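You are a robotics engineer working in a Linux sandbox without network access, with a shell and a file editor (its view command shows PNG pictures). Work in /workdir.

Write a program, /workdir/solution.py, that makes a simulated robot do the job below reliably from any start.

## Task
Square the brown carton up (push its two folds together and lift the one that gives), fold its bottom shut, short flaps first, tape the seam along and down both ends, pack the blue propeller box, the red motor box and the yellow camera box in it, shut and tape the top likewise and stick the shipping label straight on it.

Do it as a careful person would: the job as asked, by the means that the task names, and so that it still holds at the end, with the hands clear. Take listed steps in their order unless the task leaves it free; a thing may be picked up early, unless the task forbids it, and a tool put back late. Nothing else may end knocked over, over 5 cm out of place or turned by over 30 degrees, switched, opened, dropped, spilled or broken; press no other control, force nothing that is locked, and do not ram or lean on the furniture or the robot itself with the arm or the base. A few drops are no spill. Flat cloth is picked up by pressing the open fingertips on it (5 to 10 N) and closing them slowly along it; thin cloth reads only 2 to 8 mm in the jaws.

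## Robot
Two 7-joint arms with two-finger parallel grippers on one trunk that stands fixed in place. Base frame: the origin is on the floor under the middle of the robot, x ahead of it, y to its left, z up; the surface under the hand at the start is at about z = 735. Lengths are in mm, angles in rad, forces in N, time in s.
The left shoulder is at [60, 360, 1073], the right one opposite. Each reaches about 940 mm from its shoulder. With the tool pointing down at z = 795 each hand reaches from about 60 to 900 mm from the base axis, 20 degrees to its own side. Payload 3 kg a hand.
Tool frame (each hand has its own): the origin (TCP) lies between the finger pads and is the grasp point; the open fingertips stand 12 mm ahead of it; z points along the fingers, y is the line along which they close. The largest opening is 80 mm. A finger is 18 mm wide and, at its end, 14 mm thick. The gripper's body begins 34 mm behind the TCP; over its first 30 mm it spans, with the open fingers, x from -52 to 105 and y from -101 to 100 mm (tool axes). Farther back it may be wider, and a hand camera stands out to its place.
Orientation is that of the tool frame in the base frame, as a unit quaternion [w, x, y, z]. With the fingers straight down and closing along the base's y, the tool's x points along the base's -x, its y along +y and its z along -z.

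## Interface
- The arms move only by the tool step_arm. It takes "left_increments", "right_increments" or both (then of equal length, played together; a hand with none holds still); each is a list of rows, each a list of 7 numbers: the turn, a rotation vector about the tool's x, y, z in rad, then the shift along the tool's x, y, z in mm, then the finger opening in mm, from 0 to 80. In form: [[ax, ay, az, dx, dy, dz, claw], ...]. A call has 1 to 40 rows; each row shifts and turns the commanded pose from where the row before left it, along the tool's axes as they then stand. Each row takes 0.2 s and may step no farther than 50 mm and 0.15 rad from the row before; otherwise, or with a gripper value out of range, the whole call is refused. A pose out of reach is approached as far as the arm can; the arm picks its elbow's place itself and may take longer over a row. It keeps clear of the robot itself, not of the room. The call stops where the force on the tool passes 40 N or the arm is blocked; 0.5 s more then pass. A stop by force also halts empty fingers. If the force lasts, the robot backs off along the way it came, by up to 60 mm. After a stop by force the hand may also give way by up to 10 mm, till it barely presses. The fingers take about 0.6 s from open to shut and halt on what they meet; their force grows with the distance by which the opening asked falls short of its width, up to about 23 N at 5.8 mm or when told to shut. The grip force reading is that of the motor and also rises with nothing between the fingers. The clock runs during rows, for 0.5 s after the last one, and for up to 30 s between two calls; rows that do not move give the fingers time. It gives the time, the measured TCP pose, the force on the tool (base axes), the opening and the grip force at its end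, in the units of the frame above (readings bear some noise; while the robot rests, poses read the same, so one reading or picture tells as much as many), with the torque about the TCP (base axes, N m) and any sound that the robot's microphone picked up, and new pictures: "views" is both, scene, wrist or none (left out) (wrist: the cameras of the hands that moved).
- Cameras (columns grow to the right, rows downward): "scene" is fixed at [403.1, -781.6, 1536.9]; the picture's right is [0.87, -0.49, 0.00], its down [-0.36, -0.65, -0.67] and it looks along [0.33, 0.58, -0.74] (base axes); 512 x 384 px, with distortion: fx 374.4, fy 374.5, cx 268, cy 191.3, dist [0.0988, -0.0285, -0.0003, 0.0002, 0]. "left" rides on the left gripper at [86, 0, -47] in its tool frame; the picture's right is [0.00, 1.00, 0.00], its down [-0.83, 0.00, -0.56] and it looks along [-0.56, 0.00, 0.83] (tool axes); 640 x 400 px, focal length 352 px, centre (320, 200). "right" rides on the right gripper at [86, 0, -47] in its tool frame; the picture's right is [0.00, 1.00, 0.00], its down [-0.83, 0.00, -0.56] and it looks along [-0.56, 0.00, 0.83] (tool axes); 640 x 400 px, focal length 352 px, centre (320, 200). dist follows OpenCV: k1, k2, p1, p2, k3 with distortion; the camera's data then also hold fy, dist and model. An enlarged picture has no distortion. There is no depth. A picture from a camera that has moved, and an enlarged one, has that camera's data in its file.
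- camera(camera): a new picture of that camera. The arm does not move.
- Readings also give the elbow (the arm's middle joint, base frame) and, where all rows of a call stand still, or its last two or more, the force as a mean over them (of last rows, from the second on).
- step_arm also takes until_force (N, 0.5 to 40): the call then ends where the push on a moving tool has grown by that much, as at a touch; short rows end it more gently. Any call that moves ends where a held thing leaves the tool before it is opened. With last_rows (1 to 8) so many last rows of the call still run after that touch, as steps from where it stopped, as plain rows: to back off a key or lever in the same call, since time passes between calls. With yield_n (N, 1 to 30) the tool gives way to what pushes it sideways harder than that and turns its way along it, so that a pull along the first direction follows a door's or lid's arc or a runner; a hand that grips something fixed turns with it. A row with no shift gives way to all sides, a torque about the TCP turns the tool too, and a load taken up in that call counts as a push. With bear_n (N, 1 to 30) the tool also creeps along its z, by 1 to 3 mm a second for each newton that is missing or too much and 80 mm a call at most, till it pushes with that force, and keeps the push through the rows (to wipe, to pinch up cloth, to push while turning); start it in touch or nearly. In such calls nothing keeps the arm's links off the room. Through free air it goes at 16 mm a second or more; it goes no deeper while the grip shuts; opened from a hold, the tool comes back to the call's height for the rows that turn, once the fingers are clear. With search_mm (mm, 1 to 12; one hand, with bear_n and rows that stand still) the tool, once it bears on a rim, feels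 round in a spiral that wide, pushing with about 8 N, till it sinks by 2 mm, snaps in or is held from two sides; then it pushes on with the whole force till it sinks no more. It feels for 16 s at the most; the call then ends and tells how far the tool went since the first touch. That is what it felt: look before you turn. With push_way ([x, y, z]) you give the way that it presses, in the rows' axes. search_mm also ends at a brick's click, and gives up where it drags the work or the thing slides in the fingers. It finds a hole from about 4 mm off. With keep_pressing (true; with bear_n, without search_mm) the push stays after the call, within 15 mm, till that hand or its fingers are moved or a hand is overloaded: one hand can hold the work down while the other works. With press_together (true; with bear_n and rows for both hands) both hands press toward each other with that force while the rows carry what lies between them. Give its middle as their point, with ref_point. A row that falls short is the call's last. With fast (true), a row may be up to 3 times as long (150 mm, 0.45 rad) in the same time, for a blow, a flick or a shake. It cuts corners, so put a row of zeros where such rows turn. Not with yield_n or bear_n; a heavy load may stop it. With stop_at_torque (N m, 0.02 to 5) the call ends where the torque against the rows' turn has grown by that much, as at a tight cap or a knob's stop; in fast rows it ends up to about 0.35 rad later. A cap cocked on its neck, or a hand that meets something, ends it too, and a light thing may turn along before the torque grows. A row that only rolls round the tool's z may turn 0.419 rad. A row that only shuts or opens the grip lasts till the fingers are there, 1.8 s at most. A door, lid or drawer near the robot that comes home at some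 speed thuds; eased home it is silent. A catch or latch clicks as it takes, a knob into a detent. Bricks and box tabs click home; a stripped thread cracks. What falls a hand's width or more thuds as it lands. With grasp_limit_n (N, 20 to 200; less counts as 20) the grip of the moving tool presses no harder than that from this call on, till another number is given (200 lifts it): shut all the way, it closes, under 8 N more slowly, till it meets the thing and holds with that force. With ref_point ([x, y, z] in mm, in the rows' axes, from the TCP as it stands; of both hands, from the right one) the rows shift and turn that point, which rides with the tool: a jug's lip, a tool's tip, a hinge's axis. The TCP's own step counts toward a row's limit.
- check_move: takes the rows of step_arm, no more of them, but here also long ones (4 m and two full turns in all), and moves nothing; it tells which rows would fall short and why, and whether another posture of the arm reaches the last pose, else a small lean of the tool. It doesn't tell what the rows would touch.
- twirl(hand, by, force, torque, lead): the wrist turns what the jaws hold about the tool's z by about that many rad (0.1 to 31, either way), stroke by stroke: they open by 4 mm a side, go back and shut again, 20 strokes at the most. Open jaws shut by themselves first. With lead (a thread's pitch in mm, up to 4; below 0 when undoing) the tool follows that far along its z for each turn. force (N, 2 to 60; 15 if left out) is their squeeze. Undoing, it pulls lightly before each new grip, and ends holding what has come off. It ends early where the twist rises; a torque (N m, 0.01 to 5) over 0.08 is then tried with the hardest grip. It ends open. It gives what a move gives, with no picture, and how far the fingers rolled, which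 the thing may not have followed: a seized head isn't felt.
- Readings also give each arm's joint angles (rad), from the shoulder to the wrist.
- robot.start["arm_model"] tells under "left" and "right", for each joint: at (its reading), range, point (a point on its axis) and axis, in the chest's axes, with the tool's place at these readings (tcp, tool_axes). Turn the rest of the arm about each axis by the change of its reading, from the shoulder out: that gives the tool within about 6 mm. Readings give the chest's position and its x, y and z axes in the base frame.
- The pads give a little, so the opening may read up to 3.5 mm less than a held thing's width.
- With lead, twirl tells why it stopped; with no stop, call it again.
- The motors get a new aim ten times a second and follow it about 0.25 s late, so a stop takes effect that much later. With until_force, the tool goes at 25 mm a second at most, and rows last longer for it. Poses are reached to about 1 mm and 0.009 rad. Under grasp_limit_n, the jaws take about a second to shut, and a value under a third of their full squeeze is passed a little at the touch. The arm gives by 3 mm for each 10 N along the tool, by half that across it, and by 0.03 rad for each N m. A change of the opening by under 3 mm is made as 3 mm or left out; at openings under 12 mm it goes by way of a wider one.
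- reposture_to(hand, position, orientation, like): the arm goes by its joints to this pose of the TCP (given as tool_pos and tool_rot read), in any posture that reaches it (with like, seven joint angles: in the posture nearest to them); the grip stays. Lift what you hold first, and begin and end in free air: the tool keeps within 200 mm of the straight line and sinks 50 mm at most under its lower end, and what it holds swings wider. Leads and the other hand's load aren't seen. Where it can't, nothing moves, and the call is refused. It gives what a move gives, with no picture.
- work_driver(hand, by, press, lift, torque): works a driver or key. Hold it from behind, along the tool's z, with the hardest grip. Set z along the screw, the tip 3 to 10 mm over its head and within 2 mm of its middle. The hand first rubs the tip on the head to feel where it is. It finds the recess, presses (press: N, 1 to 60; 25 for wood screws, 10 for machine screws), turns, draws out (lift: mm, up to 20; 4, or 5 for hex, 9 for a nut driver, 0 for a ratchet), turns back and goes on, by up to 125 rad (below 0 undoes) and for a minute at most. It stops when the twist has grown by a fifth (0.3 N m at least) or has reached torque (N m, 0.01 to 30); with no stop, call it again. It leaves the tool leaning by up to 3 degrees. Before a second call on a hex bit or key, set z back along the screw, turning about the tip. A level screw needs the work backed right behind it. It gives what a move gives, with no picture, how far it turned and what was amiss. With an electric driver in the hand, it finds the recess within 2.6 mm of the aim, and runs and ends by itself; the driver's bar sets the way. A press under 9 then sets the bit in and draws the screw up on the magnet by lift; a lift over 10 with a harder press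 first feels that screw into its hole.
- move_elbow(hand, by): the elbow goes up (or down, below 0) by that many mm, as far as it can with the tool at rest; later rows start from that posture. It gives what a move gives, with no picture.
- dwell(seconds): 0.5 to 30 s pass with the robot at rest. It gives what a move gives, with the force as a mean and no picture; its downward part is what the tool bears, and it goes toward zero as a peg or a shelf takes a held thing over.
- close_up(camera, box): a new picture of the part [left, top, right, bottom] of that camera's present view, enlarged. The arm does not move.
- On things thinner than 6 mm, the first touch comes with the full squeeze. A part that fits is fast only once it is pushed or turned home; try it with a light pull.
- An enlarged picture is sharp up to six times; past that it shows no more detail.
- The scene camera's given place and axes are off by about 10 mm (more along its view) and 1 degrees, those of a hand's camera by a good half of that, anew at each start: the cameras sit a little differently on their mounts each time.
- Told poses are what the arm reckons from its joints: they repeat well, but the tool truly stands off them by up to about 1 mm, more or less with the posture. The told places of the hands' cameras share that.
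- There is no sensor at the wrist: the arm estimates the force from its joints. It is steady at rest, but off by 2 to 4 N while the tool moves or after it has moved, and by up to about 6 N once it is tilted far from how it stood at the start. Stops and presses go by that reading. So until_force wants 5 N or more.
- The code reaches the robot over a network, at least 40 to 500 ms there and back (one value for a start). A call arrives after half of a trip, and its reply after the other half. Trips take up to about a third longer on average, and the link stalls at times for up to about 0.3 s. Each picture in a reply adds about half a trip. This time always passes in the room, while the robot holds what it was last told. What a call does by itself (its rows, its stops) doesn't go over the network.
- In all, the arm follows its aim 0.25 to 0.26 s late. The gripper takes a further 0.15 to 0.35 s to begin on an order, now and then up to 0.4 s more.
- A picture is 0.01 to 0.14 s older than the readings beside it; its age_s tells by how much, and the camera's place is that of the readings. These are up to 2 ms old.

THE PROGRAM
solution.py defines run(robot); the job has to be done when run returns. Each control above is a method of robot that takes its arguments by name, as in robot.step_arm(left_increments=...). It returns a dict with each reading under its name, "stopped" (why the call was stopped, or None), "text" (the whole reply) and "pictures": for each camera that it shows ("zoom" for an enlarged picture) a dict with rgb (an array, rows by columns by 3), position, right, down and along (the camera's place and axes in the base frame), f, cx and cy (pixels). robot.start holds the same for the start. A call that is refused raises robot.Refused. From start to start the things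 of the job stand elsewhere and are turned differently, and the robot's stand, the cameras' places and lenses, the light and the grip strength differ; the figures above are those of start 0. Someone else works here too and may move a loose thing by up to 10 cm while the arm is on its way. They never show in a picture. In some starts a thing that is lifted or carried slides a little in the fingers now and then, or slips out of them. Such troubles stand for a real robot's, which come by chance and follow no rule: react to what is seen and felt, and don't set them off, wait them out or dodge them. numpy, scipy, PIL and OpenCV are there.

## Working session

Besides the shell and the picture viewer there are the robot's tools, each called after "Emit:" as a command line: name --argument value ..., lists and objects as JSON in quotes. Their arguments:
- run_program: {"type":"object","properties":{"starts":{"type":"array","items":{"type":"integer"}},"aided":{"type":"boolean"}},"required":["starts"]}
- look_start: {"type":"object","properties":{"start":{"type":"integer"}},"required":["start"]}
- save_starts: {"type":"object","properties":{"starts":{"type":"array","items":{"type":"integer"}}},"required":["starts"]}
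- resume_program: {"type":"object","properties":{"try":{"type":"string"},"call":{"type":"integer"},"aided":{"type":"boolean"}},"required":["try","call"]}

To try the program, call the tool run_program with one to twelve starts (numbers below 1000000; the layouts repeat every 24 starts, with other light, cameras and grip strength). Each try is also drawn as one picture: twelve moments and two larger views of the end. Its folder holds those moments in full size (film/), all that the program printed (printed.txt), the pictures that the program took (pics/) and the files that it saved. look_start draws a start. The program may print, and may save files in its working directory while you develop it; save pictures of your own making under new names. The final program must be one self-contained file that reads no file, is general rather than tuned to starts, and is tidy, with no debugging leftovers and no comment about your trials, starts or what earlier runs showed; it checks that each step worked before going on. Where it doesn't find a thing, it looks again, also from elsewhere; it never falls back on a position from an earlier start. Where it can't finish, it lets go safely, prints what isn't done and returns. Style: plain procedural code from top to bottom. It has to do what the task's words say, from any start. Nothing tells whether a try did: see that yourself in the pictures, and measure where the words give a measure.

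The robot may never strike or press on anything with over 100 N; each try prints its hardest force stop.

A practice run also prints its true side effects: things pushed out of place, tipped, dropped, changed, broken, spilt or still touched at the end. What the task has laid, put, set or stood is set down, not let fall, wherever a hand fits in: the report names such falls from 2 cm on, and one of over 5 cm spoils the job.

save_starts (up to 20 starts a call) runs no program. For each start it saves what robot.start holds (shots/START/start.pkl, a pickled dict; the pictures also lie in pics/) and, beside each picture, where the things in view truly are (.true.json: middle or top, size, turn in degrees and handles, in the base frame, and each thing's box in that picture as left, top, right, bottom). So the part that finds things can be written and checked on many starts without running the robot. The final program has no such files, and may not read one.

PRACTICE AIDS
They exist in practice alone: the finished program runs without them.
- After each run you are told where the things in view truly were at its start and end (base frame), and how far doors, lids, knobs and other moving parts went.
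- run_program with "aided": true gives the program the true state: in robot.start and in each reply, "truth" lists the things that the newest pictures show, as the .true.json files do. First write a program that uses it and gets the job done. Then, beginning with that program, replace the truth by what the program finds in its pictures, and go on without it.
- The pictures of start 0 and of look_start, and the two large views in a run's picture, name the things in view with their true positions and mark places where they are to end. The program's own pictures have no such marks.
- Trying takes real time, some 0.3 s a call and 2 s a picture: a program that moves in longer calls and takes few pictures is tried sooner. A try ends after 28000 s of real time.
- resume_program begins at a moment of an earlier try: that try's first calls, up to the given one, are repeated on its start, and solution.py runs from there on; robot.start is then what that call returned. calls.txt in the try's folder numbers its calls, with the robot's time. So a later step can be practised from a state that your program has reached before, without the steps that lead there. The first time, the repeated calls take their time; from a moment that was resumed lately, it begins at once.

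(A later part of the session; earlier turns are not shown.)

```bash
cd /workdir; tail -n +8 runs/105_start40/log.txt | grep -v "^ *T\|  label (" | sed 's/  */ /g' | cut -c1-130
```

```text
#11 r(521,-519,1091) e(1,1,1) F(-2,0,0) g80 
#12 l(698,176,1022) e(0,0,0) F(0,0,2) g80 
 shipping label {'centre': [834.0, 176.0, 810.0], 'yaw': -93.0, 'tilt': 0}
#15 l(698,176,1023) e(0,0,0) F(0,0,2) g56 
#16 l(691,183,1021) e(-7,7,-2) F(-4,0,2) g56 
#17 l(755,181,831) e(0,1,1) F(-4,1,2) g56 
#18 l(791,179,831) e(0,1,0) F(-2,1,2) g56 
#19 l(787,179,835) e(1,1,0) F(0,0,2) g0 
#20 l(747,181,933) e(0,0,0) F(-3,2,0) g0 
#21 l(746,180,968) e(0,0,0) F(-3,2,1) g0 
#22 l(773,238,972) e(0,0,1) F(-2,0,2) g0 
 shipping label {'centre': [814.0, 251.0, 932.0], 'yaw': -81.0, 'tilt': 47}
#24 l(846,175,901) e(0,0,1) F(-3,1,2) g0 
 shipping label {'centre': [885.0, 173.0, 858.0], 'yaw': -93.0, 'tilt': 50}
#26 l(822,177,845) e(3,0,8) F(3,-1,9) g0 
 shipping label {'centre': [853.0, 175.0, 842.0], 'yaw': -93.0, 'tilt': 66}
#28 l(822,177,845) e(3,0,8) F(-4,0,2) g24 
 shipping label {'centre': [864.0, 175.0, 824.0], 'yaw': -93.0, 'tilt': 5}
#30 l(777,179,838) e(0,0,1) F(-2,0,0) g24 
 shipping label {'centre': [860.0, 175.0, 810.0], 'yaw': -93.0, 'tilt': 0}
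 snap s01
#33 l(844,176,940) e(-4,1,0) F(-2,0,1) g43 left hand out of reach, approached as far as the arm can: row 10 (row 10: the arm is st
FAIL OutOfReach('a pose is out of reach') [('f', 1970), ('go', 151), ('move', 146)]
 q [ 0.1 1.3 0.61 0.38 -0.59 1.51 -1.31] [ 0.34 -0.24 -0.63 2.23 -0.16 1.12 -0.21]
 snap s02
letting go
#35 l(844,175,939) e(0,-1,-1) F(-3,1,1) g63 r(520,-521,1091) e(-1,-2,0) F(-2,0,0) g80 
#36 l(841,175,967) e(-2,-1,-43) F(-2,0,1) g63 r(520,-520,1133) e(-1,-1,-28) F(-1,0,-1) g80 left hand out of reach, approached as f
#37 l(419,299,1090) e(-1,-1,0) F(0,1,1) g80 r(520,-520,1089) e(0,0,-1) F(-2,1,0) g80 
#38 l(421,300,1090) e(1,0,0) F(-1,1,0) g80 
```

```bash
cd /workdir; ls; wc -l src/*.py; cat build.sh; cat sum.sh; cat f.sh
```

```text
__pycache__
base.py
build.sh
data
ev.py
f.sh
kin.py
last.sh
lay.py
lays.py
mc.py
mont.py
new_cal.py
off.py
pics
rect.py
runs
shots
solution.py
src
start0
sub.py
sum.sh
t.py
t1.py
t_cal.py
t_label.py
t_place.py
terse.sh
v
  273 src/1core.py
  138 src/2see.py
  278 src/3find.py
  271 src/4boxes.py
  190 src/5carton.py
  269 src/6seal.py
  145 src/7pack.py
  141 src/8label.py
   95 src/9run.py
  157 src/dev.py
 1957 total
#!/bin/bash
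# build.sh [devrun.py]: final = src/[1-9]*.py ; dev = final + dev.py + run override on stdin
cd /workdir; cat src/[1-9]*.py > solution.py
if [ "$1" = dev ]; then cat src/dev.py - >> solution.py; fi
python3 -m py_compile solution.py
#!/bin/bash
# sum.sh NNN [lines]: stage marks and failure tail of every try of a run
for R in runs/$1_*; do echo "### $R $(grep '^==' $R/log.txt | awk '{printf "%s:%s ",substr($2,1,9),$4}') $(cat $R/printed.txt|tail -2)"
grep -h "thud\|left the tool" $R/log.txt | cut -c1-200
if grep -q FAIL $R/log.txt; then grep -B${2:-4} -A1 FAIL $R/log.txt | sed 's/  */ /g' | cut -c1-260; fi; done; date
f () 
{ 
    awk -v a=$2 -v b=$3 '/^#/{n=substr($1,2)+0} n>=a&&n<=b' runs/$1/log.txt | sed 's/  */ /g' | cut -c1-${4:-150}
}
```

```bash
cd /workdir; cat src/1core.py
```

```text
"""Erect a carton, pack three boxes in it, tape it shut and label it.

Lengths are in mm and angles in degrees. A pose is (position, rotation matrix), and a waypoint
is a pose with an optional finger opening. A place on the table is (x, y, yaw).
"""
from contextlib import suppress
from types import SimpleNamespace

import cv2
import numpy as np
from scipy.optimize import least_squares
from scipy.spatial.transform import Rotation

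X, Y, Z = np.eye(3)
HANDS = ('left', 'right')
SHOULDER = {'left': np.array([60., 360., 1073.]), 'right': np.array([60., -360., 1073.])}
TABLE = 735.
SAFE = 1090.            # a fingertip at this height clears everything on the table

S = SimpleNamespace()   # the robot, its last readings and what is known of the scene


class Trouble(Exception):
    """A step did not work."""


class OutOfReach(Trouble):
    """An arm could not follow its path."""


class Blocked(Trouble):
    """A move ran into something."""


class Slipped(Trouble):
    """What a hand held has left it."""


# ---------------------------------------------------------------- geometry

def vec(*values):
    return np.array(values, float)


def unit(v):
    return np.asarray(v, float) / np.linalg.norm(v)


def sin(angle):
    return np.sin(np.radians(angle))


def cos(angle):
    return np.cos(np.radians(angle))


def wrap(angle, period=360):
    return (angle + period / 2) % period - period / 2


def bearing(v):
    return np.degrees(np.arctan2(v[1], v[0]))


def rot(axis, angle):
    return Rotation.from_rotvec(unit(axis) * np.radians(angle)).as_matrix()


def frame(z, x):
    """The tool's orientation with its fingers along z and its camera side toward x."""
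    z = unit(z)
    x = unit(x - z * (x @ z))
    return np.column_stack([x, np.cross(z, x), z])


DOWN = frame(-Z, -X)


def pointing(azimuth, pitch, roll=0):
    """The hand points toward the azimuth and down by the pitch; unrolled, its camera is on top."""
    return rot(Z, azimuth) @ rot(Y, pitch) @ rot(X, roll) @ frame(X, Z)


def axes(place, z=TABLE):
    """The origin, forward axis and left axis of a place."""
    return vec(place[0], place[1], z), rot(Z, place[2]) @ X, rot(Z, place[2]) @ Y


def shifted(waypoint, by):
    return (waypoint[0] + by, *waypoint[1:])


def back_off(waypoint, distance):
    return shifted(waypoint, -waypoint[1][:, 2] * distance)


def touching(point, normal, R):
    """The waypoint at which the shut fingertips just touch a surface, their middle over this point."""
    return point + normal * (np.abs(normal @ R) @ vec(9, 14, 0)) - R[:, 2] * 12, R, 0


# ---------------------------------------------------------------- motion

def pose(hand):
    w, x, y, z = S.now[hand + '_tool_rot']
    return vec(*S.now[hand + '_tool_pos']), Rotation.from_quat([x, y, z, w]).as_matrix()


def force(hand):
    return vec(*S.now[hand + '_contact_force'])


def width(hand):
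    return S.now[hand + '_grip_width']


def move(step=45, turn=8, **options):
    """Take the hands named in the options through their waypoints, side by side."""
    paths = {hand: options.pop(hand) for hand in HANDS if hand in options}
    rows = {hand: [] for hand in paths}
    for i in range(max(map(len, paths.values()))):
        goals = {hand: path[min(i, len(path) - 1)] for hand, path in paths.items()}
        turns = {hand: Rotation.from_matrix(S.aim[hand][1].T @ goals[hand][1]).as_rotvec() for hand in paths}
        count = int(np.ceil(max(max(np.linalg.norm(goals[hand][0] - S.aim[hand][0]) / step,
                                    np.degrees(np.linalg.norm(turns[hand])) / turn, 1) for hand in paths)))
        for hand, goal in goals.items():
            p, R = S.aim[hand]
            if len(goal) > 2:
                S.claw[hand] = goal[2]
            for k in range(count):
                now = R @ Rotation.from_rotvec(turns[hand] * k / count).as_matrix()
                row = [*turns[hand] / count, *now.T @ (goal[0] - p) / count, S.claw[hand]]
                rows[hand].append([float(v) for v in row])
            S.aim[hand] = goal[:2]
    for i in range(0, max(map(len, rows.values())), 40):
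        S.now = S.robot.step_arm(**{hand + '_increments': r[i:i + 40] for hand, r in rows.items()}, **options)
        if S.now['stopped'] or 'short' in S.now['text']:
            for hand in paths:
                S.aim[hand] = pose(hand)
            if 'left the tool' in S.now['text']:
                raise Slipped('a thing slipped out of the fingers')
            if 'until_force' in options and S.now['stopped']:
                return True
            if S.now['stopped']:
                raise Blocked('a hand ran into something')
            raise OutOfReach('a pose is out of reach')
    return False


def go(hand, *waypoints, **options):
    return move(**{hand: waypoints}, **options)


def grip(hand, opening, **options):
    """Set the fingers, give them time, and tell how wide they stand."""
    go(hand, *[(*S.aim[hand], opening)] * 3, **options)
    return width(hand)


def lean_and_spin(R):
    """Split an orientation into a lean from straight down and a spin about the vertical."""
    axis = np.cross(-Z, R[:, 2])
    lean = axis / max(np.linalg.norm(axis), 1e-9) * np.arccos(np.clip(-R[2, 2], -1, 1))
    return lean, bearing(Rotation.from_rotvec(-lean).as_matrix() @ R @ DOWN.T @ X)


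def swing(hand, start, goal):
    """Waypoints from one pose to another that turn the wrist the way its last joint allows."""
    side = 1 if hand == 'left' else -1
    ends = []
    for p, R in (start[:2], goal[:2]):
        lean, spin = lean_and_spin(R)
        middle = bearing(p - 207 * R[:, 2] - SHOULDER[hand]) - 45 * side
        ends.append(vec(*p, *lean, middle + wrap(spin - middle)))
    change = ends[1] - ends[0]
    count = int(max(abs(change[6]) / 24, np.linalg.norm(change[3:6]) / .4)) + 1
    steps = [ends[0] + change * k / count for k in range(1, count + 1)]
    return [(s[:3], Rotation.from_rotvec(s[3:6]).as_matrix() @ rot(Z, s[6]) @ DOWN, *goal[2:]) for s in steps]


def stretch(hand, p, R):
    """How far an arm is stretched in a pose, up to the wrist, which stands 88 mm off the tool's axis."""
    x, y, z = (p - SHOULDER[hand]) @ R
    return np.hypot(z - 207, np.hypot(x, y) - 88)


def raised(hand, waypoint, height):
    """The waypoint lifted to a height, and drawn toward the shoulder if it would be out of reach there."""
    p, R = waypoint[:2]
    if p[2] >= height:
        return waypoint
    inward = unit((SHOULDER[hand] - p) * (1, 1, 0))
    back = next((d for d in range(0, 150, 5) if stretch(hand, vec(*p[:2], height) + inward * d, R) < 710), 0)
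    return vec(*p[:2], height) + inward * back, *waypoint[1:]


def route(hand, goal, over):
    """Waypoints up to the height 'over', across and down to the goal."""
    up = raised(hand, S.aim[hand], over)
    return [up, *swing(hand, up, raised(hand, goal, over)), goal]


# Joint angles near which the left arm has room for each way of holding the hand, and the right arm leaves room for it.
POSTURES = {'down': [.4, .4, 0, 1.9, 0, 1, .6], 'level': [.9, .8, 0, 2.1, -2.3, 1.4, -.2],
            'edgewise': [.1, .1, .1, 2.3, -1.8, .4, .4], 'across': [.6, .7, -.1, 1.7, 1.4, .9, 1],
            'across, rolled': [.9, .5, -.3, 1.9, 1.9, .7, -2.1], 'right elbow out': [0, .8, .45, 1.1, -.45, 1.35, -.7]}
REST = {'left': (vec(420, 300, SAFE), DOWN, 80), 'right': (vec(520, -520, SAFE), DOWN, 80)}


def reposture(goal, like, hand='left'):
    """Rise to the goal's height and take an arm there by its joints; if there is no way, try poses near by."""
    p, R = S.aim[hand]
    start = vec(*p[:2], max(p[2], goal[0][2]))
    x, y, z, w = Rotation.from_matrix(goal[1]).as_quat()
    for share, aside in ((0, (0, 0, 0)), (0, (35, 0, 25)), (.5, (35, 0, 25)), (1, (0, 0, 60)), (1, (70, 0, 90))):
        with suppress(OutOfReach, S.robot.Refused):
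            go(hand, (start + (goal[0] + aside - start) * share, R, *goal[2:]))
            S.now = S.robot.reposture_to(hand=hand, position=[float(v) for v in goal[0] + aside],
                                         orientation=[float(v) for v in (w, x, y, z)], like=[float(v) for v in like])
            S.aim[hand] = pose(hand)
            if S.now['stopped']:
                raise Blocked('a hand ran into something')
            return go(hand, goal) if any(aside) else None
    go(hand, *swing(hand, S.aim[hand], goal))


def unwound(hand):
    """The joint angles that undo a shoulder which has turned the long way round, or None if it has not."""
    q = S.now[hand + '_joint angles']
    if q[1] < 0 and abs(q[0]) > 1.7:
        return [q[0] - np.pi * np.sign(q[0]), -q[1], q[2] - np.pi * np.sign(q[2]), *q[3:]]


def arrive(hand, goal, over):
    """Finish a hand's journey, if it has not come to its goal or has come there with its shoulder wound up."""
    like = unwound(hand)
    if like:
        go(hand, *route(hand, REST[hand][:2], over))
        reposture((vec(*goal[0][:2], max(goal[0][2], over) + 45), *goal[1:]), like, hand)
    p, R = pose(hand)
    turned = np.degrees(Rotation.from_matrix(R.T @ goal[1]).magnitude())
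    if np.linalg.norm(p - goal[0]) > 1.6 or turned > 2:
        S.aim[hand] = p, R
        go(hand, *route(hand, goal, over) if np.linalg.norm((p - goal[0])[:2]) > 10 or turned > 6 else [goal])


def travel(over=SAFE, **goals):
    """Bring hands through free air to their goals: together, or in turn if they hinder each other."""
    routes = {hand: route(hand, goal, over) for hand, goal in goals.items()}
    longest = max(map(len, routes.values()))
    with suppress(OutOfReach):
        move(**{hand: r[:-1] + r[-2:-1] * (longest - len(r)) + r[-1:] for hand, r in routes.items()})
    try:
        for hand in goals:
            arrive(hand, goals[hand], over)
    except OutOfReach:
        if len(goals) == 1:
            raise
        for hand in reversed(goals):
            arrive(hand, goals[hand], over)


def rest(*hands):
    travel(**{hand: REST[hand] for hand in hands})


def begin(robot):
    S.robot, S.now = robot, robot.start
    S.gun_home, S.erect, S.carrying = None, False, False
    S.aim = {hand: pose(hand) for hand in HANDS}
    S.claw = {hand: 80 for hand in HANDS}
    S.mount = {hand: np.zeros(6) for hand in HANDS}
```

```bash
cd /workdir; cat src/8label.py src/9run.py src/dev.py
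```

```text
# ---------------------------------------------------------------- labelling

def label_pinch(opening=56):
    """The left hand, edgewise, at the label's free end, which bends up about a line 38 mm in as the fingers shut."""
    middle, ahead, _ = axes(S.label, 810)
    R = pointing(S.label[2], 40, -90)
    return middle - ahead * 19 - R @ Z * np.interp(opening, (0, 16, 30, 49), (38.5, 38.3, 36.7, 32)), R, opening


def look_for_label():
    S.label = seek('left', 'the label', find_label, around(vec(*S.label[:2], 810), 330, (0, -35, -70), 15))


def draw_label_to(goal):
    """Press the fingertips on the label and slide it along its feeder."""
    def pressing(place, z):
        middle, ahead, _ = axes(place, 810 + z)
        return *touching(middle - ahead * 25, Z, rot(Z, place[2]) @ rot(Y, -14) @ DOWN)[:2], 30

    travel(over=TOP + 90, left=pressing(S.label, 25))
    go('left', pressing(S.label, 5), step=10)
    go('left', pressing(S.label, -2.5), pressing(goal, -2.5), pressing(goal, 15), step=3)
    look_for_label()


def make_way_for_label():
    """Slide the carton aside if it stands where the hand has to be to take the label."""
    p, R, opening = label_pinch()
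    hand = np.vstack([p - axes(S.label)[1] * back + hand_points(opening) @ R.T for back in (0, 18, 36)])

    def room(place):
        points = outline(place, (250, 180))
        return min(gap(hand, [(place, 125, 90, TOP)]), gap(points, [feeder(), (S.gun, 155, 65, 793)]))

    for attempt in range(4):
        look_at_carton(TOP - 20, shut_edges(TOP))
        if gap(hand, [(S.carton, 125, 90, TOP)]) > 12:
            return
        ranges = np.arange(S.edge + 95, 700, 10), np.arange(-330, -60, 10), np.arange(-8, 25, 8)
        places = np.stack(np.meshgrid(*ranges), -1).reshape(-1, 3)
        goal = max(places, key=lambda place: min(room(place), 30) - np.linalg.norm(place - S.carton) / 20)
        rest('left')
        drag(goal, vec(0, 0, TOP + 3), 90)
        S.carton = goal
    raise Trouble('the carton could not be moved away from the label')


def bend_wrist(least):
    """Turn the left hand about its sixth joint alone, if that joint reads less than this many rad."""
    for attempt in range(3):
        (p, R), (bend, roll) = S.aim['left'], np.degrees(S.now['left_joint angles'][5:])
        if bend > np.degrees(least) - 8:
            return
        axis, pivot = R @ rot(Z, roll) @ Y, p + R @ rot(Z, roll) @ vec(88, 0, -207)
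        turns = [rot(axis, angle) for angle in np.linspace(0, np.degrees(least) - bend, 6)[1:]]
        go('left', *[(pivot + Q @ (p - pivot), Q @ R) for Q in turns], step=25)


def take_label():
    """Pinch the label's free end and peel the label off its feeder."""
    pinch, ahead = label_pinch(), axes(S.label)[1]
    reposture(shifted(pinch, Z * 190 - ahead * 100), POSTURES['edgewise'])
    go('left', shifted(pinch, Z * 60 - ahead * 36), shifted(pinch, -ahead * 36), step=20)
    go('left', pinch, step=8)
    with suppress(Blocked):
        go('left', *[label_pinch(opening) for opening in (50, 44, 38, 30, 23, 16, 16, 16, 0, 0, 0)])
    go('left', shifted(label_pinch(0), Z * 98 - ahead * 39), step=6)
    go('left', shifted(S.aim['left'], Z * 35), step=20)
    bend_wrist(.45)


def lay_label():
    """Trail the label's far end onto the left long flap, lower the rest and draw the fingers out."""
    middle, ahead, left = axes(S.carton, TOP)

    def trailing(x, z, pitch, opening=0):
        return middle + left * 45 + ahead * x + Z * z, pointing(S.carton[2], pitch, -90), opening

    reposture(trailing(-11, 180, 40), POSTURES['edgewise'])
    holder = touching(middle - left * 65 + ahead * 60, Z, pointing(S.carton[2] + 84, 45))
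    travel(over=TOP + 80, right=shifted(holder, Z * 20))
    go('right', shifted(holder, -Z * 7), step=6)
    go('left', trailing(-11, 90, 40), step=20)
    go('left', trailing(-13, 75, 42), trailing(-22, 55, 48), trailing(-32, 35, 58), trailing(-38, 27, 65), step=6)
    grip('left', 24)
    go('left', trailing(-80, 27, 65, 24), step=5)
    go('left', trailing(-85, 70, 70, 24), trailing(-9, 90, 90, 43), step=15)
    move(left=[trailing(-9, 130, 90, 43)], right=[shifted(holder, Z * 60 - left * 60)], step=25)


def label_on_carton():
    """The place of the label on the carton, or None if it is not there."""
    travel(over=TOP + 130, left=REST['left'], right=viewpoint(vec(*S.carton[:2], TOP - 20), 400, S.carton[2] + 90, 15))
    look_at_carton(TOP - 20, shut_edges(TOP), here=True)
    middle, _, left = axes(S.carton)
    picture = photograph('right')
    guess = vec(*(middle + left * 45)[:2], S.carton[2])
    place, share = fit(picture, shades(picture), rectangle(-57, 57, -38, 38, TOP), guess, 65, 25)
    return place if share > .6 else None


def press_label(place):
    """Press the label down at its ends and in its middle with the right hand's fingertips."""
    middle, ahead, _ = axes(place, TOP)

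    def pressing(x, z):
        return middle + ahead * x + Z * z, rot(Z, place[2] + 90) @ DOWN, 43

    travel(over=TOP + 70, right=pressing(16, 24))
    for x in (16, -16):
        go('right', pressing(x, 24), pressing(x, 14), step=10)
        with suppress(Blocked):
            go('right', pressing(x, 7), pressing(x, 7), step=2)
        go('right', pressing(x, 24), step=10)


def stick_label():
    rest('right')
    look_for_label()
    offered = S.label
    for attempt in range(3):
        if (S.label - offered)[:2] @ axes(offered)[1][:2] > 5:      # its free end no longer stands out far enough
            draw_label_to(offered)
        make_way_for_label()
        rest('right')
        try:
            take_label()
            lay_label()
        except Slipped:
            grip('left', 40)
        place = label_on_carton()
        if place is not None:
            press_label(place)
            place = label_on_carton()
            if place is None or abs(wrap(place[2] - S.carton[2])) > 6:
                raise Trouble('the label does not sit straight')
            return
        look_for_label()
    raise Trouble('the label did not come onto the carton')


# ---------------------------------------------------------------- the job

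def square_carton():
    for attempt in range(3):
        drag_carton()
        if square_up(harder=attempt):
            step_onto_roof()
            return true_up()
    raise Trouble('the folds of the flat carton could not be caught')


def fold_bottom():
    crease_bottom_short_flaps()
    stand_bottom_up()
    fold_long_flaps(BOTTOM, 0)


def tape_bottom():
    tape(BOTTOM)


def open_top():
    turn_over()
    look_at_carton(TOP, standing_edges(TOP, 0, True))
    slide(S.upright, 0)
    look_at_carton(TOP, standing_edges(TOP, 0, True))
    spread_long_flaps()


def fold_top():
    rest('left')
    look_at_carton(TOP, OPEN)
    for attempt in range(2):
        crease_top_short_flaps()
        travel(over=960, left=REST['left'])
        if short_flaps_are_down(TOP, SPREAD):
            slide(S.standing, SPREAD)
            return fold_long_flaps(TOP, SPREAD)
    raise Trouble('the short flaps did not stay down')


def tape_top():
    tape(TOP)


def hands_clear():
    rest(*HANDS)


STEPS = {
    'finding the things': survey,
    'clearing room for the work': clear_the_table,
    'squaring the carton up': square_carton,
    'folding the bottom shut': fold_bottom,
    'taping the bottom': tape_bottom,
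    'turning the carton over': open_top,
    'packing the boxes': pack_boxes,
    'folding the top shut': fold_top,
    'taping the top': tape_top,
    'sticking the label on': stick_label,
    'taking the hands away': hands_clear,
}


def let_go_safely():
    """Lower what the hands hold until it rests, open them and draw them away."""
    S.aim = {hand: pose(hand) for hand in HANDS}
    loaded = [hand for hand in HANDS if S.claw[hand] == 0 and width(hand) > 1]
    if S.carrying:
        loaded = HANDS
    with suppress(Trouble, S.robot.Refused):
        if loaded == ['right'] and width('right') > 15:     # the tape gun
            free_right_hand()
        elif loaded:
            drop = min(S.aim[hand][0][2] for hand in loaded) - TABLE - 25
            move(**{hand: [shifted(S.aim[hand], -Z * drop)] for hand in loaded}, step=8, until_force=8)
    with suppress(Trouble, S.robot.Refused):
        move(**{hand: [(*S.aim[hand], min(width(hand) + 20, 80))] * 3 for hand in HANDS})
        move(**{hand: [back_off(S.aim[hand], 70)] for hand in HANDS}, step=15)
    with suppress(Trouble, S.robot.Refused):
        hands_clear()


def run(robot):
    begin(robot)
    for k, step in enumerate(STEPS.values()):
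        try:
            step()
        except (Trouble, robot.Refused) as trouble:
            let_go_safely()
            print(f'Stopped, because {trouble}. Not done: ' + ', '.join(list(STEPS)[k:]) + '.')
            return
    print('The carton is packed, taped and labelled.')

# ================================================================ DEV ONLY
import pickle, os, time
from PIL import Image
np.set_printoptions(suppress=True,precision=2,linewidth=200)
D=SimpleNamespace(n=0,k=0,T={},pics=[],verbose=True,tag='')
def log(*a):
    with open('log.txt','a') as f: print(*a,file=f)
def I(v): return '('+','.join('%d'%round(float(x)) for x in v)+')'
def truth(r,show=True):
    for t in r.get('truth') or []: D.T[t['name']]=t
    Q={t['name'].replace('brown carton','').strip():t for t in r.get('truth') or []}
    s=' '.join('%s=%.0f'%(''.join(w[0] for w in n.split()[:-1])+n.split()[-1][0].upper(),t['now']) for n,t in sorted(Q.items()) if 'now' in t and abs(t['now'])>1.5 and n not in('back wall','right wall'))
    c=Q.get('')
    g=Q.get('red tape gun')
    if g and g['centre'][2]>770:
        p,R=pose('right'); s+=' gun'+I((np.array(g['centre'])-p)@R)+' t%.0f'%(g['tilt']-np.degrees(np.arccos(-R[2,2])))
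    s+=''.join(' '+n for n in Q if 'tape' in n and n!='red tape gun')
    w=([I([*c['centre'],c['yaw'],c['tilt']])] if c else [])+s.split(); old=getattr(D,'w',set())
    if show and Q: log('    T',*[x for x in w if x not in old]); D.w=set(w)
class Spy:
    def __init__(s,r): s.r=r; s.start=r.start; s.Refused=r.Refused
    def __getattr__(s,name):
        f=getattr(s.r,name)
        def call(**kw):
            try: r=f(**kw)
            except s.Refused as e: log('   refused',name,str(e)[:260]); raise
            D.n+=1
            if name=='camera':
                r['pictures'][kw['camera']]['opening']=S.now.get(kw['camera']+'_grip_width',0)
                truth(r,False); D.pics.append((D.n,kw['camera'],r['pictures'][kw['camera']],r.get('truth')))
            elif 'left_tool_pos' in r and D.verbose:
                o='#%d'%D.n
                for h in HANDS:
                    if h+'_increments' in kw or kw.get('hand')==h:
                        p=np.array(r[h+'_tool_pos']); q=np.array(r[h+'_joint angles']); lo,hi=np.array(RANGE).T; m=np.minimum(q-lo,hi-q)
                        o+=' %s%s e%s F%s g%.0f'%(h[0],I(p),I(p-S.aim[h][0]),I(r[h+'_contact_force']),r[h+'_grip_width'])+(' M%.2f gf%.0f'%(np.array(r[h+'_torque'])@pose(h)[1][:,2],r[h+'_grip_force']) if 19<r[h+'_grip_width']<33 and h=='right' else '')+(' j%d!%.2f'%(m.argmin()+1,m.min()) if m.min()<.15 else '')+(' '+str(q.round(1)).replace(' ',',').replace(',,',',') if getattr(D,'q','')==h else '')
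                x=[l for l in r['text'].split('\n') if ('short' in l or not l.startswith(('left','right','time','chest','stopped','stops so'))) and l]
                log(o,(r['stopped'] or '')[:220],' '.join(x)[:300])
            return r
        return call
RANGE=[[-2.86234, 2.86234], [-1.72788, 1.72788], [-2.86234, 2.86234], [0.10472, 3.03687], [-2.86234, 2.86234], [-0.57596, 3.12414], [-3.64774, 2.07694]]
def snap(P=None,size=250,cam='scene'):
    D.k+=1; name='s%02d'%D.k; R=S.robot.r
    if P is None: r=R.camera(camera=cam); pic=r['pictures'][cam]
    else:
        if not hasattr(D,'scene'):
            D.scene=R.start.get('pictures',{}).get('scene')
            if D.scene is None: D.scene=R.camera(camera=cam)['pictures'][cam]; D.n+=1
        pic=D.scene; d=np.array(P)-pic['position']; z=d@pic['along']; u=pic['cx']+pic['f']*(d@pic['right'])/z; v=pic['cy']+pic['f']*(d@pic['down'])/z
        hh=size*pic['f']/z; H,W=pic['rgb'].shape[:2]
        r=R.close_up(camera=cam,box=[int(max(0,u-hh*W/H)),int(max(0,v-hh)),int(min(W,u+hh*W/H)),int(min(H,v+hh))]); pic=r['pictures']['zoom']
    D.n+=1; Image.fromarray(pic['rgb']).save(name+'.png'); log('   snap',name); truth(r); return pic
def tr(): truth(S.robot.r.camera(camera='scene')); D.n+=1
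def thing(n):
    t=D.T.get(n); log('    ',n,t and {k:v for k,v in t.items() if k in('centre','yaw','tilt')}); return t
def joints(): log('    q',*[np.round(S.now[h+'_joint angles'],2) for h in HANDS])
def mark(name):
    log('== %s call %d t=%.0f'%(name,D.n,S.now['time_s']))
    pickle.dump(({k:v for k,v in vars(S).items() if k not in('robot','now')},D.n,D.T,getattr(D,'scene',None)),open('mark_%s.pkl'%name,'wb'))
def restore(path):
    st,D.n,D.T,sc=pickle.load(open(path,'rb')); vars(S).update(st)
    if sc is not None: D.scene=sc
def dump(): pickle.dump((D.pics,{k:v for k,v in vars(S).items() if k not in('robot','now')}),open('pics.pkl','wb'))
def check():
    T=D.T
    def e(p,t,dy=0,per=360): return np.round(vec(p[0]-t['centre'][0],p[1]-t['centre'][1],wrap(p[2]-t['yaw']-dy,per)),1)
    o=['edge',round(S.edge),'end',S.end]
    for c,nm in(('blue','blue propeller box'),('red','red motor box'),('yellow','yellow camera box')):
        if nm in T and c in S.boxes: o+=[c,I(S.boxes[c][0]),e(S.boxes[c][0],T[nm],0,180)]
    if 'shipping label' in T: o+=['label',e(S.label,T['shipping label'],90)]
    if 'red tape gun' in T: o+=['gun',I(S.gun),e(S.gun,T['red tape gun'])]
    log(*o)
def ctruth():
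    T=D.T; a,b=T.get('brown carton'),T.get('brown carton back wall')
    log('   carton est',np.round(S.carton,1),'true front',a and (a['centre'],a['yaw']),'back',b and b['centre'])
def stages(robot,names,start=None):
    begin(Spy(robot))
    if start: restore(start)
    try:
        for n in names:
            (globals()[n] if isinstance(n,str) else n)()
            if isinstance(n,str):
                if D.verbose: tr()
                ctruth(); mark(n)
                if n in('survey','clear_the_table'): check()
    except Exception as e:
        import traceback; log('FAIL',repr(e),[(f.name,f.lineno) for f in traceback.extract_tb(e.__traceback__)][1:]); joints(); snap()
        if isinstance(e,Trouble): log('letting go'); let_go_safely()
    dump()
def tracing(fn):
    """run fn with every multi-waypoint go split up and traced"""
    global go
    old=go
    def g(hand,*ws,**o):
        for w in ws:
            r=old(hand,w,**o); tr()
            if r: break
        return r
    go=g
    try: fn()
    finally: go=old
def sn(): snap(vec(*S.carton[:2],860),260)
def after(fn):
    """run fn with the truth logged after every move"""
    global move
    old=move
    def g(*a,**o):
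        r=old(*a,**o); tr(); return r
    move=g
    try: fn()
    finally: move=old
def ends(top):
    """montage of the carton's far end, top and near end, rectified"""
    m,a,l=axes(S.carton,top); v=D.verbose; D.verbose=False; out=[]
    def rect(pic,o,ex,ey,w,h):
        g=o+np.arange(-w,w,.7)[None,:,None]*ex+np.arange(-h,h,.7)[:,None,None]*ey
        return sample(pic['rgb'],project(pic,g))
    travel(over=top+140,left=REST['left'],right=(m+a*195-l*150+Z*110,rot(Z,S.carton[2]+130)@rot(Y,-12)@DOWN,80))
    p=photograph('right'); out.append(rect(p,m+a*123.3-Z*35,l,-Z,70,50)); out.append(rect(p,m+a*60,l,a,70,70))
    travel(over=top+140,right=(m-a*135-l*60+Z*150,rot(Z,S.carton[2]+20)@rot(Y,-12)@DOWN,80))
    q=photograph('right'); out.append(rect(q,m-a*60,l,a,70,70)); out.append(rect(q,m-a*123.3-Z*35,-l,-Z,70,50))
    H=max(o.shape[0] for o in out); D.k+=1
    Image.fromarray(np.hstack([np.pad(o,((0,H-o.shape[0]),(0,4),(0,0))) for o in out])).save('s%02d.png'%D.k); D.verbose=v
def state(path):
    def f():
        aim,claw=S.aim,S.claw; vars(S).update(pickle.load(open(path+'/pics.pkl','rb'))[1]); S.aim=aim
    return f
def whole(robot,first=0,last=99,start=None): stages(robot,[f.__name__ for f in STEPS.values()][first:last],start)
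_look=look_at_carton
def look_at_carton(*a,**k):
    n=len(D.pics); _look(*a,**k); T={t['name']:t for t in D.pics[-1][3] or []}; f,b=T.get('brown carton'),T.get('brown carton back wall')
    log('   look q%.2f n%d'%(D.share,len(D.pics)-n),I(S.carton),'err '+I(S.carton-vec(*np.add(f['centre'],b['centre'])[:2]/2,S.carton[2]+wrap(f['yaw']-S.carton[2],180))) if f and b else '')
_cg=confirm_gun
def confirm_gun(p):
    r=_cg(p); log('   confirm',r); return r
_fit=fit
def fit(*a,**k):
    r=_fit(*a,**k); D.share=r[1]; return r
def lab():
    r=S.robot.r.camera(camera='left'); D.n+=1; t={x['name']:x for x in r['truth']}.get('shipping label')
    if not t:
        r=S.robot.r.camera(camera='scene'); D.n+=1; t={x['name']:x for x in r['truth']}.get('shipping label')
    m,a,l=axes(S.carton,TOP)
    log('      label',t and (I((vec(*t['centre'])-m)@rot(Z,S.carton[2])),round(wrap(t['yaw']+90-S.carton[2])),t['tilt'],t['size'],t['foot_top_z'],'hand',I((vec(*t['centre'])-pose('left')[0])@pose('left')[1])))
def flat_label(fn=None):
    global TOP,go
    TOP=749; S.carton=vec(*placed(S.carton[None],vec(0,-170,0)[None])[0,0,:2],S.carton[2]); S.clear=950
    rest('right'); look_for_label(); lab()
    take_label(); lab()
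    old=go
    def g(hand,*ws,**o):
        for w in ws:
            old(hand,w,**o)
            if hand=='left': lab()
    go=g
    lay_label(); go=old; lab(); snap(vec(*S.carton[:2],800),200)
```

```bash
cd /workdir; tail -30 solution.py; cat runs/105_start40/log.txt | sed 's/  */ /g' | cut -c1-200 | tail -40; cat runs/105_start40/calls.txt | tail -20 | cut -c1-150
```

```text
        r=S.robot.r.camera(camera='scene'); D.n+=1; t={x['name']:x for x in r['truth']}.get('shipping label')
    m,a,l=axes(S.carton,TOP)
    log('      label',t and (I((vec(*t['centre'])-m)@rot(Z,S.carton[2])),round(wrap(t['yaw']+90-S.carton[2])),t['tilt'],t['size'],t['foot_top_z'],'hand',I((vec(*t['centre'])-pose('left')[0])@pose('left')[1])))
def flat_label(fn=None):
    global TOP,go
    TOP=749; S.carton=vec(*placed(S.carton[None],vec(0,-170,0)[None])[0,0,:2],S.carton[2]); S.clear=950
    rest('right'); look_for_label(); lab()
    take_label(); lab()
    old=go
    def g(hand,*ws,**o):
        for w in ws:
            old(hand,w,**o)
            if hand=='left': lab()
    go=g
    lay_label(); go=old; lab(); snap(vec(*S.carton[:2],800),200)
def run(robot):
    def t(): 
        r=S.robot.r.camera(camera='scene'); D.n+=1; truth(r,False); thing('shipping label')
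    def f():
        rest('right'); look_for_label(); home=S.label; t()
        take_label(); t()
        middle,ahead,_=axes(home,810); middle=middle+ahead*23
        def trailing(x, z, pitch, opening=0): return middle + ahead * x + Z * z, pointing(home[2], pitch, -90), opening
        go('left', trailing(-11, 120, 40), trailing(-11, 90, 40), step=20); t()
        go('left', trailing(-13, 75, 42), trailing(-22, 55, 48), trailing(-32, 35, 58), trailing(-38, 27, 65), step=6); t()
        grip('left', 24); t()
        go('left', trailing(-80, 27, 65, 24), step=5); t(); snap(vec(*home[:2],830),110)
        go('left', trailing(-85, 70, 70, 24), trailing(-9, 130, 90, 43), step=15); t()
        look_for_label(); draw_label_to(home); t()
    stages(robot,['survey',f])
#1 l(399,150,1190) e(-1,0,0) F(-2,-1,0) g80 r(400,-431,1190) e(0,-1,0) F(-2,1,-1) g80 
#4 l(620,261,1080) e(0,1,0) F(-2,0,1) g80 r(620,-440,1079) e(0,0,-1) F(-2,0,-2) g80 
#7 l(620,100,1000) e(0,0,0) F(-1,-1,0) g80 r(621,-340,1001) e(1,0,1) F(-1,1,0) g80 
 T (706,-152,737,-94,0) lW=2
 carton est [ 706.7 -150.6 -4.5] true front ([706.0, -152.0, 737.0], -94.0) back [693.0, -321.0, 747.0]
== survey call 10 t=11
edge 508 end 446.0 blue (648,326,-60) [ 0.2 -0. -0.2] red (660,100,-19) [-0.7 -0.7 0.6] yellow (587,22,-7) [ 0.5 -1.5 -0.4] label [-0.3 0.3 0.2] gun (769,-535,-15) [ 0.8 -1.1 -0.1]
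#11 r(521,-519,1091) e(1,1,1) F(-2,0,0) g80 
#12 l(698,176,1022) e(0,0,0) F(0,0,2) g80 
 shipping label {'centre': [834.0, 176.0, 810.0], 'yaw': -93.0, 'tilt': 0}
#15 l(698,176,1023) e(0,0,0) F(0,0,2) g56 
#16 l(691,183,1021) e(-7,7,-2) F(-4,0,2) g56 
#17 l(755,181,831) e(0,1,1) F(-4,1,2) g56 
#18 l(791,179,831) e(0,1,0) F(-2,1,2) g56 
#19 l(787,179,835) e(1,1,0) F(0,0,2) g0 
#20 l(747,181,933) e(0,0,0) F(-3,2,0) g0 
#21 l(746,180,968) e(0,0,0) F(-3,2,1) g0 
#22 l(773,238,972) e(0,0,1) F(-2,0,2) g0 
 shipping label {'centre': [814.0, 251.0, 932.0], 'yaw': -81.0, 'tilt': 47}
#24 l(846,175,901) e(0,0,1) F(-3,1,2) g0 
 shipping label {'centre': [885.0, 173.0, 858.0], 'yaw': -93.0, 'tilt': 50}
#26 l(822,177,845) e(3,0,8) F(3,-1,9) g0 
 shipping label {'centre': [853.0, 175.0, 842.0], 'yaw': -93.0, 'tilt': 66}
#28 l(822,177,845) e(3,0,8) F(-4,0,2) g24 
 shipping label {'centre': [864.0, 175.0, 824.0], 'yaw': -93.0, 'tilt': 5}
#30 l(777,179,838) e(0,0,1) F(-2,0,0) g24 
 shipping label {'centre': [860.0, 175.0, 810.0], 'yaw': -93.0, 'tilt': 0}
 snap s01
 T
#33 l(844,176,940) e(-4,1,0) F(-2,0,1) g43 left hand out of reach, approached as far as the arm can: row 10 (row 10: the arm is stretched; short by 4.0 mm and 0.017 rad)
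FAIL OutOfReach('a pose is out of reach') [('f', 1970), ('go', 151), ('move', 146)]
 q [ 0.1 1.3 0.61 0.38 -0.59 1.51 -1.31] [ 0.34 -0.24 -0.63 2.23 -0.16 1.12 -0.21]
 snap s02
 T
letting go
#35 l(844,175,939) e(0,-1,-1) F(-3,1,1) g63 r(520,-521,1091) e(-1,-2,0) F(-2,0,0) g80 
#36 l(841,175,967) e(-2,-1,-43) F(-2,0,1) g63 r(520,-520,1133) e(-1,-1,-28) F(-1,0,-1) g80 left hand out of reach, approached as far as the arm can: row 3 (row 3: the arm is stretched; short by 14.0 m
#37 l(419,299,1090) e(-1,-1,0) F(0,1,1) g80 r(520,-520,1089) e(0,0,-1) F(-2,1,0) g80 
#38 l(421,300,1090) e(1,0,0) F(-1,1,0) g80 
19 41.8 s step_arm
20 46.0 s step_arm
21 46.9 s step_arm
22 48.5 s step_arm
23 48.6 s camera
24 50.8 s step_arm
25 50.9 s camera
26 54.1 s step_arm
27 54.2 s camera
28 56.2 s step_arm
29 56.3 s camera
30 58.7 s step_arm
31 58.8 s camera
32 58.9 s close_up
33 61.9 s step_arm
34 61.9 s camera
35 64.5 s step_arm
36 65.7 s step_arm
37 69.6 s step_arm
38 70.4 s step_arm
```

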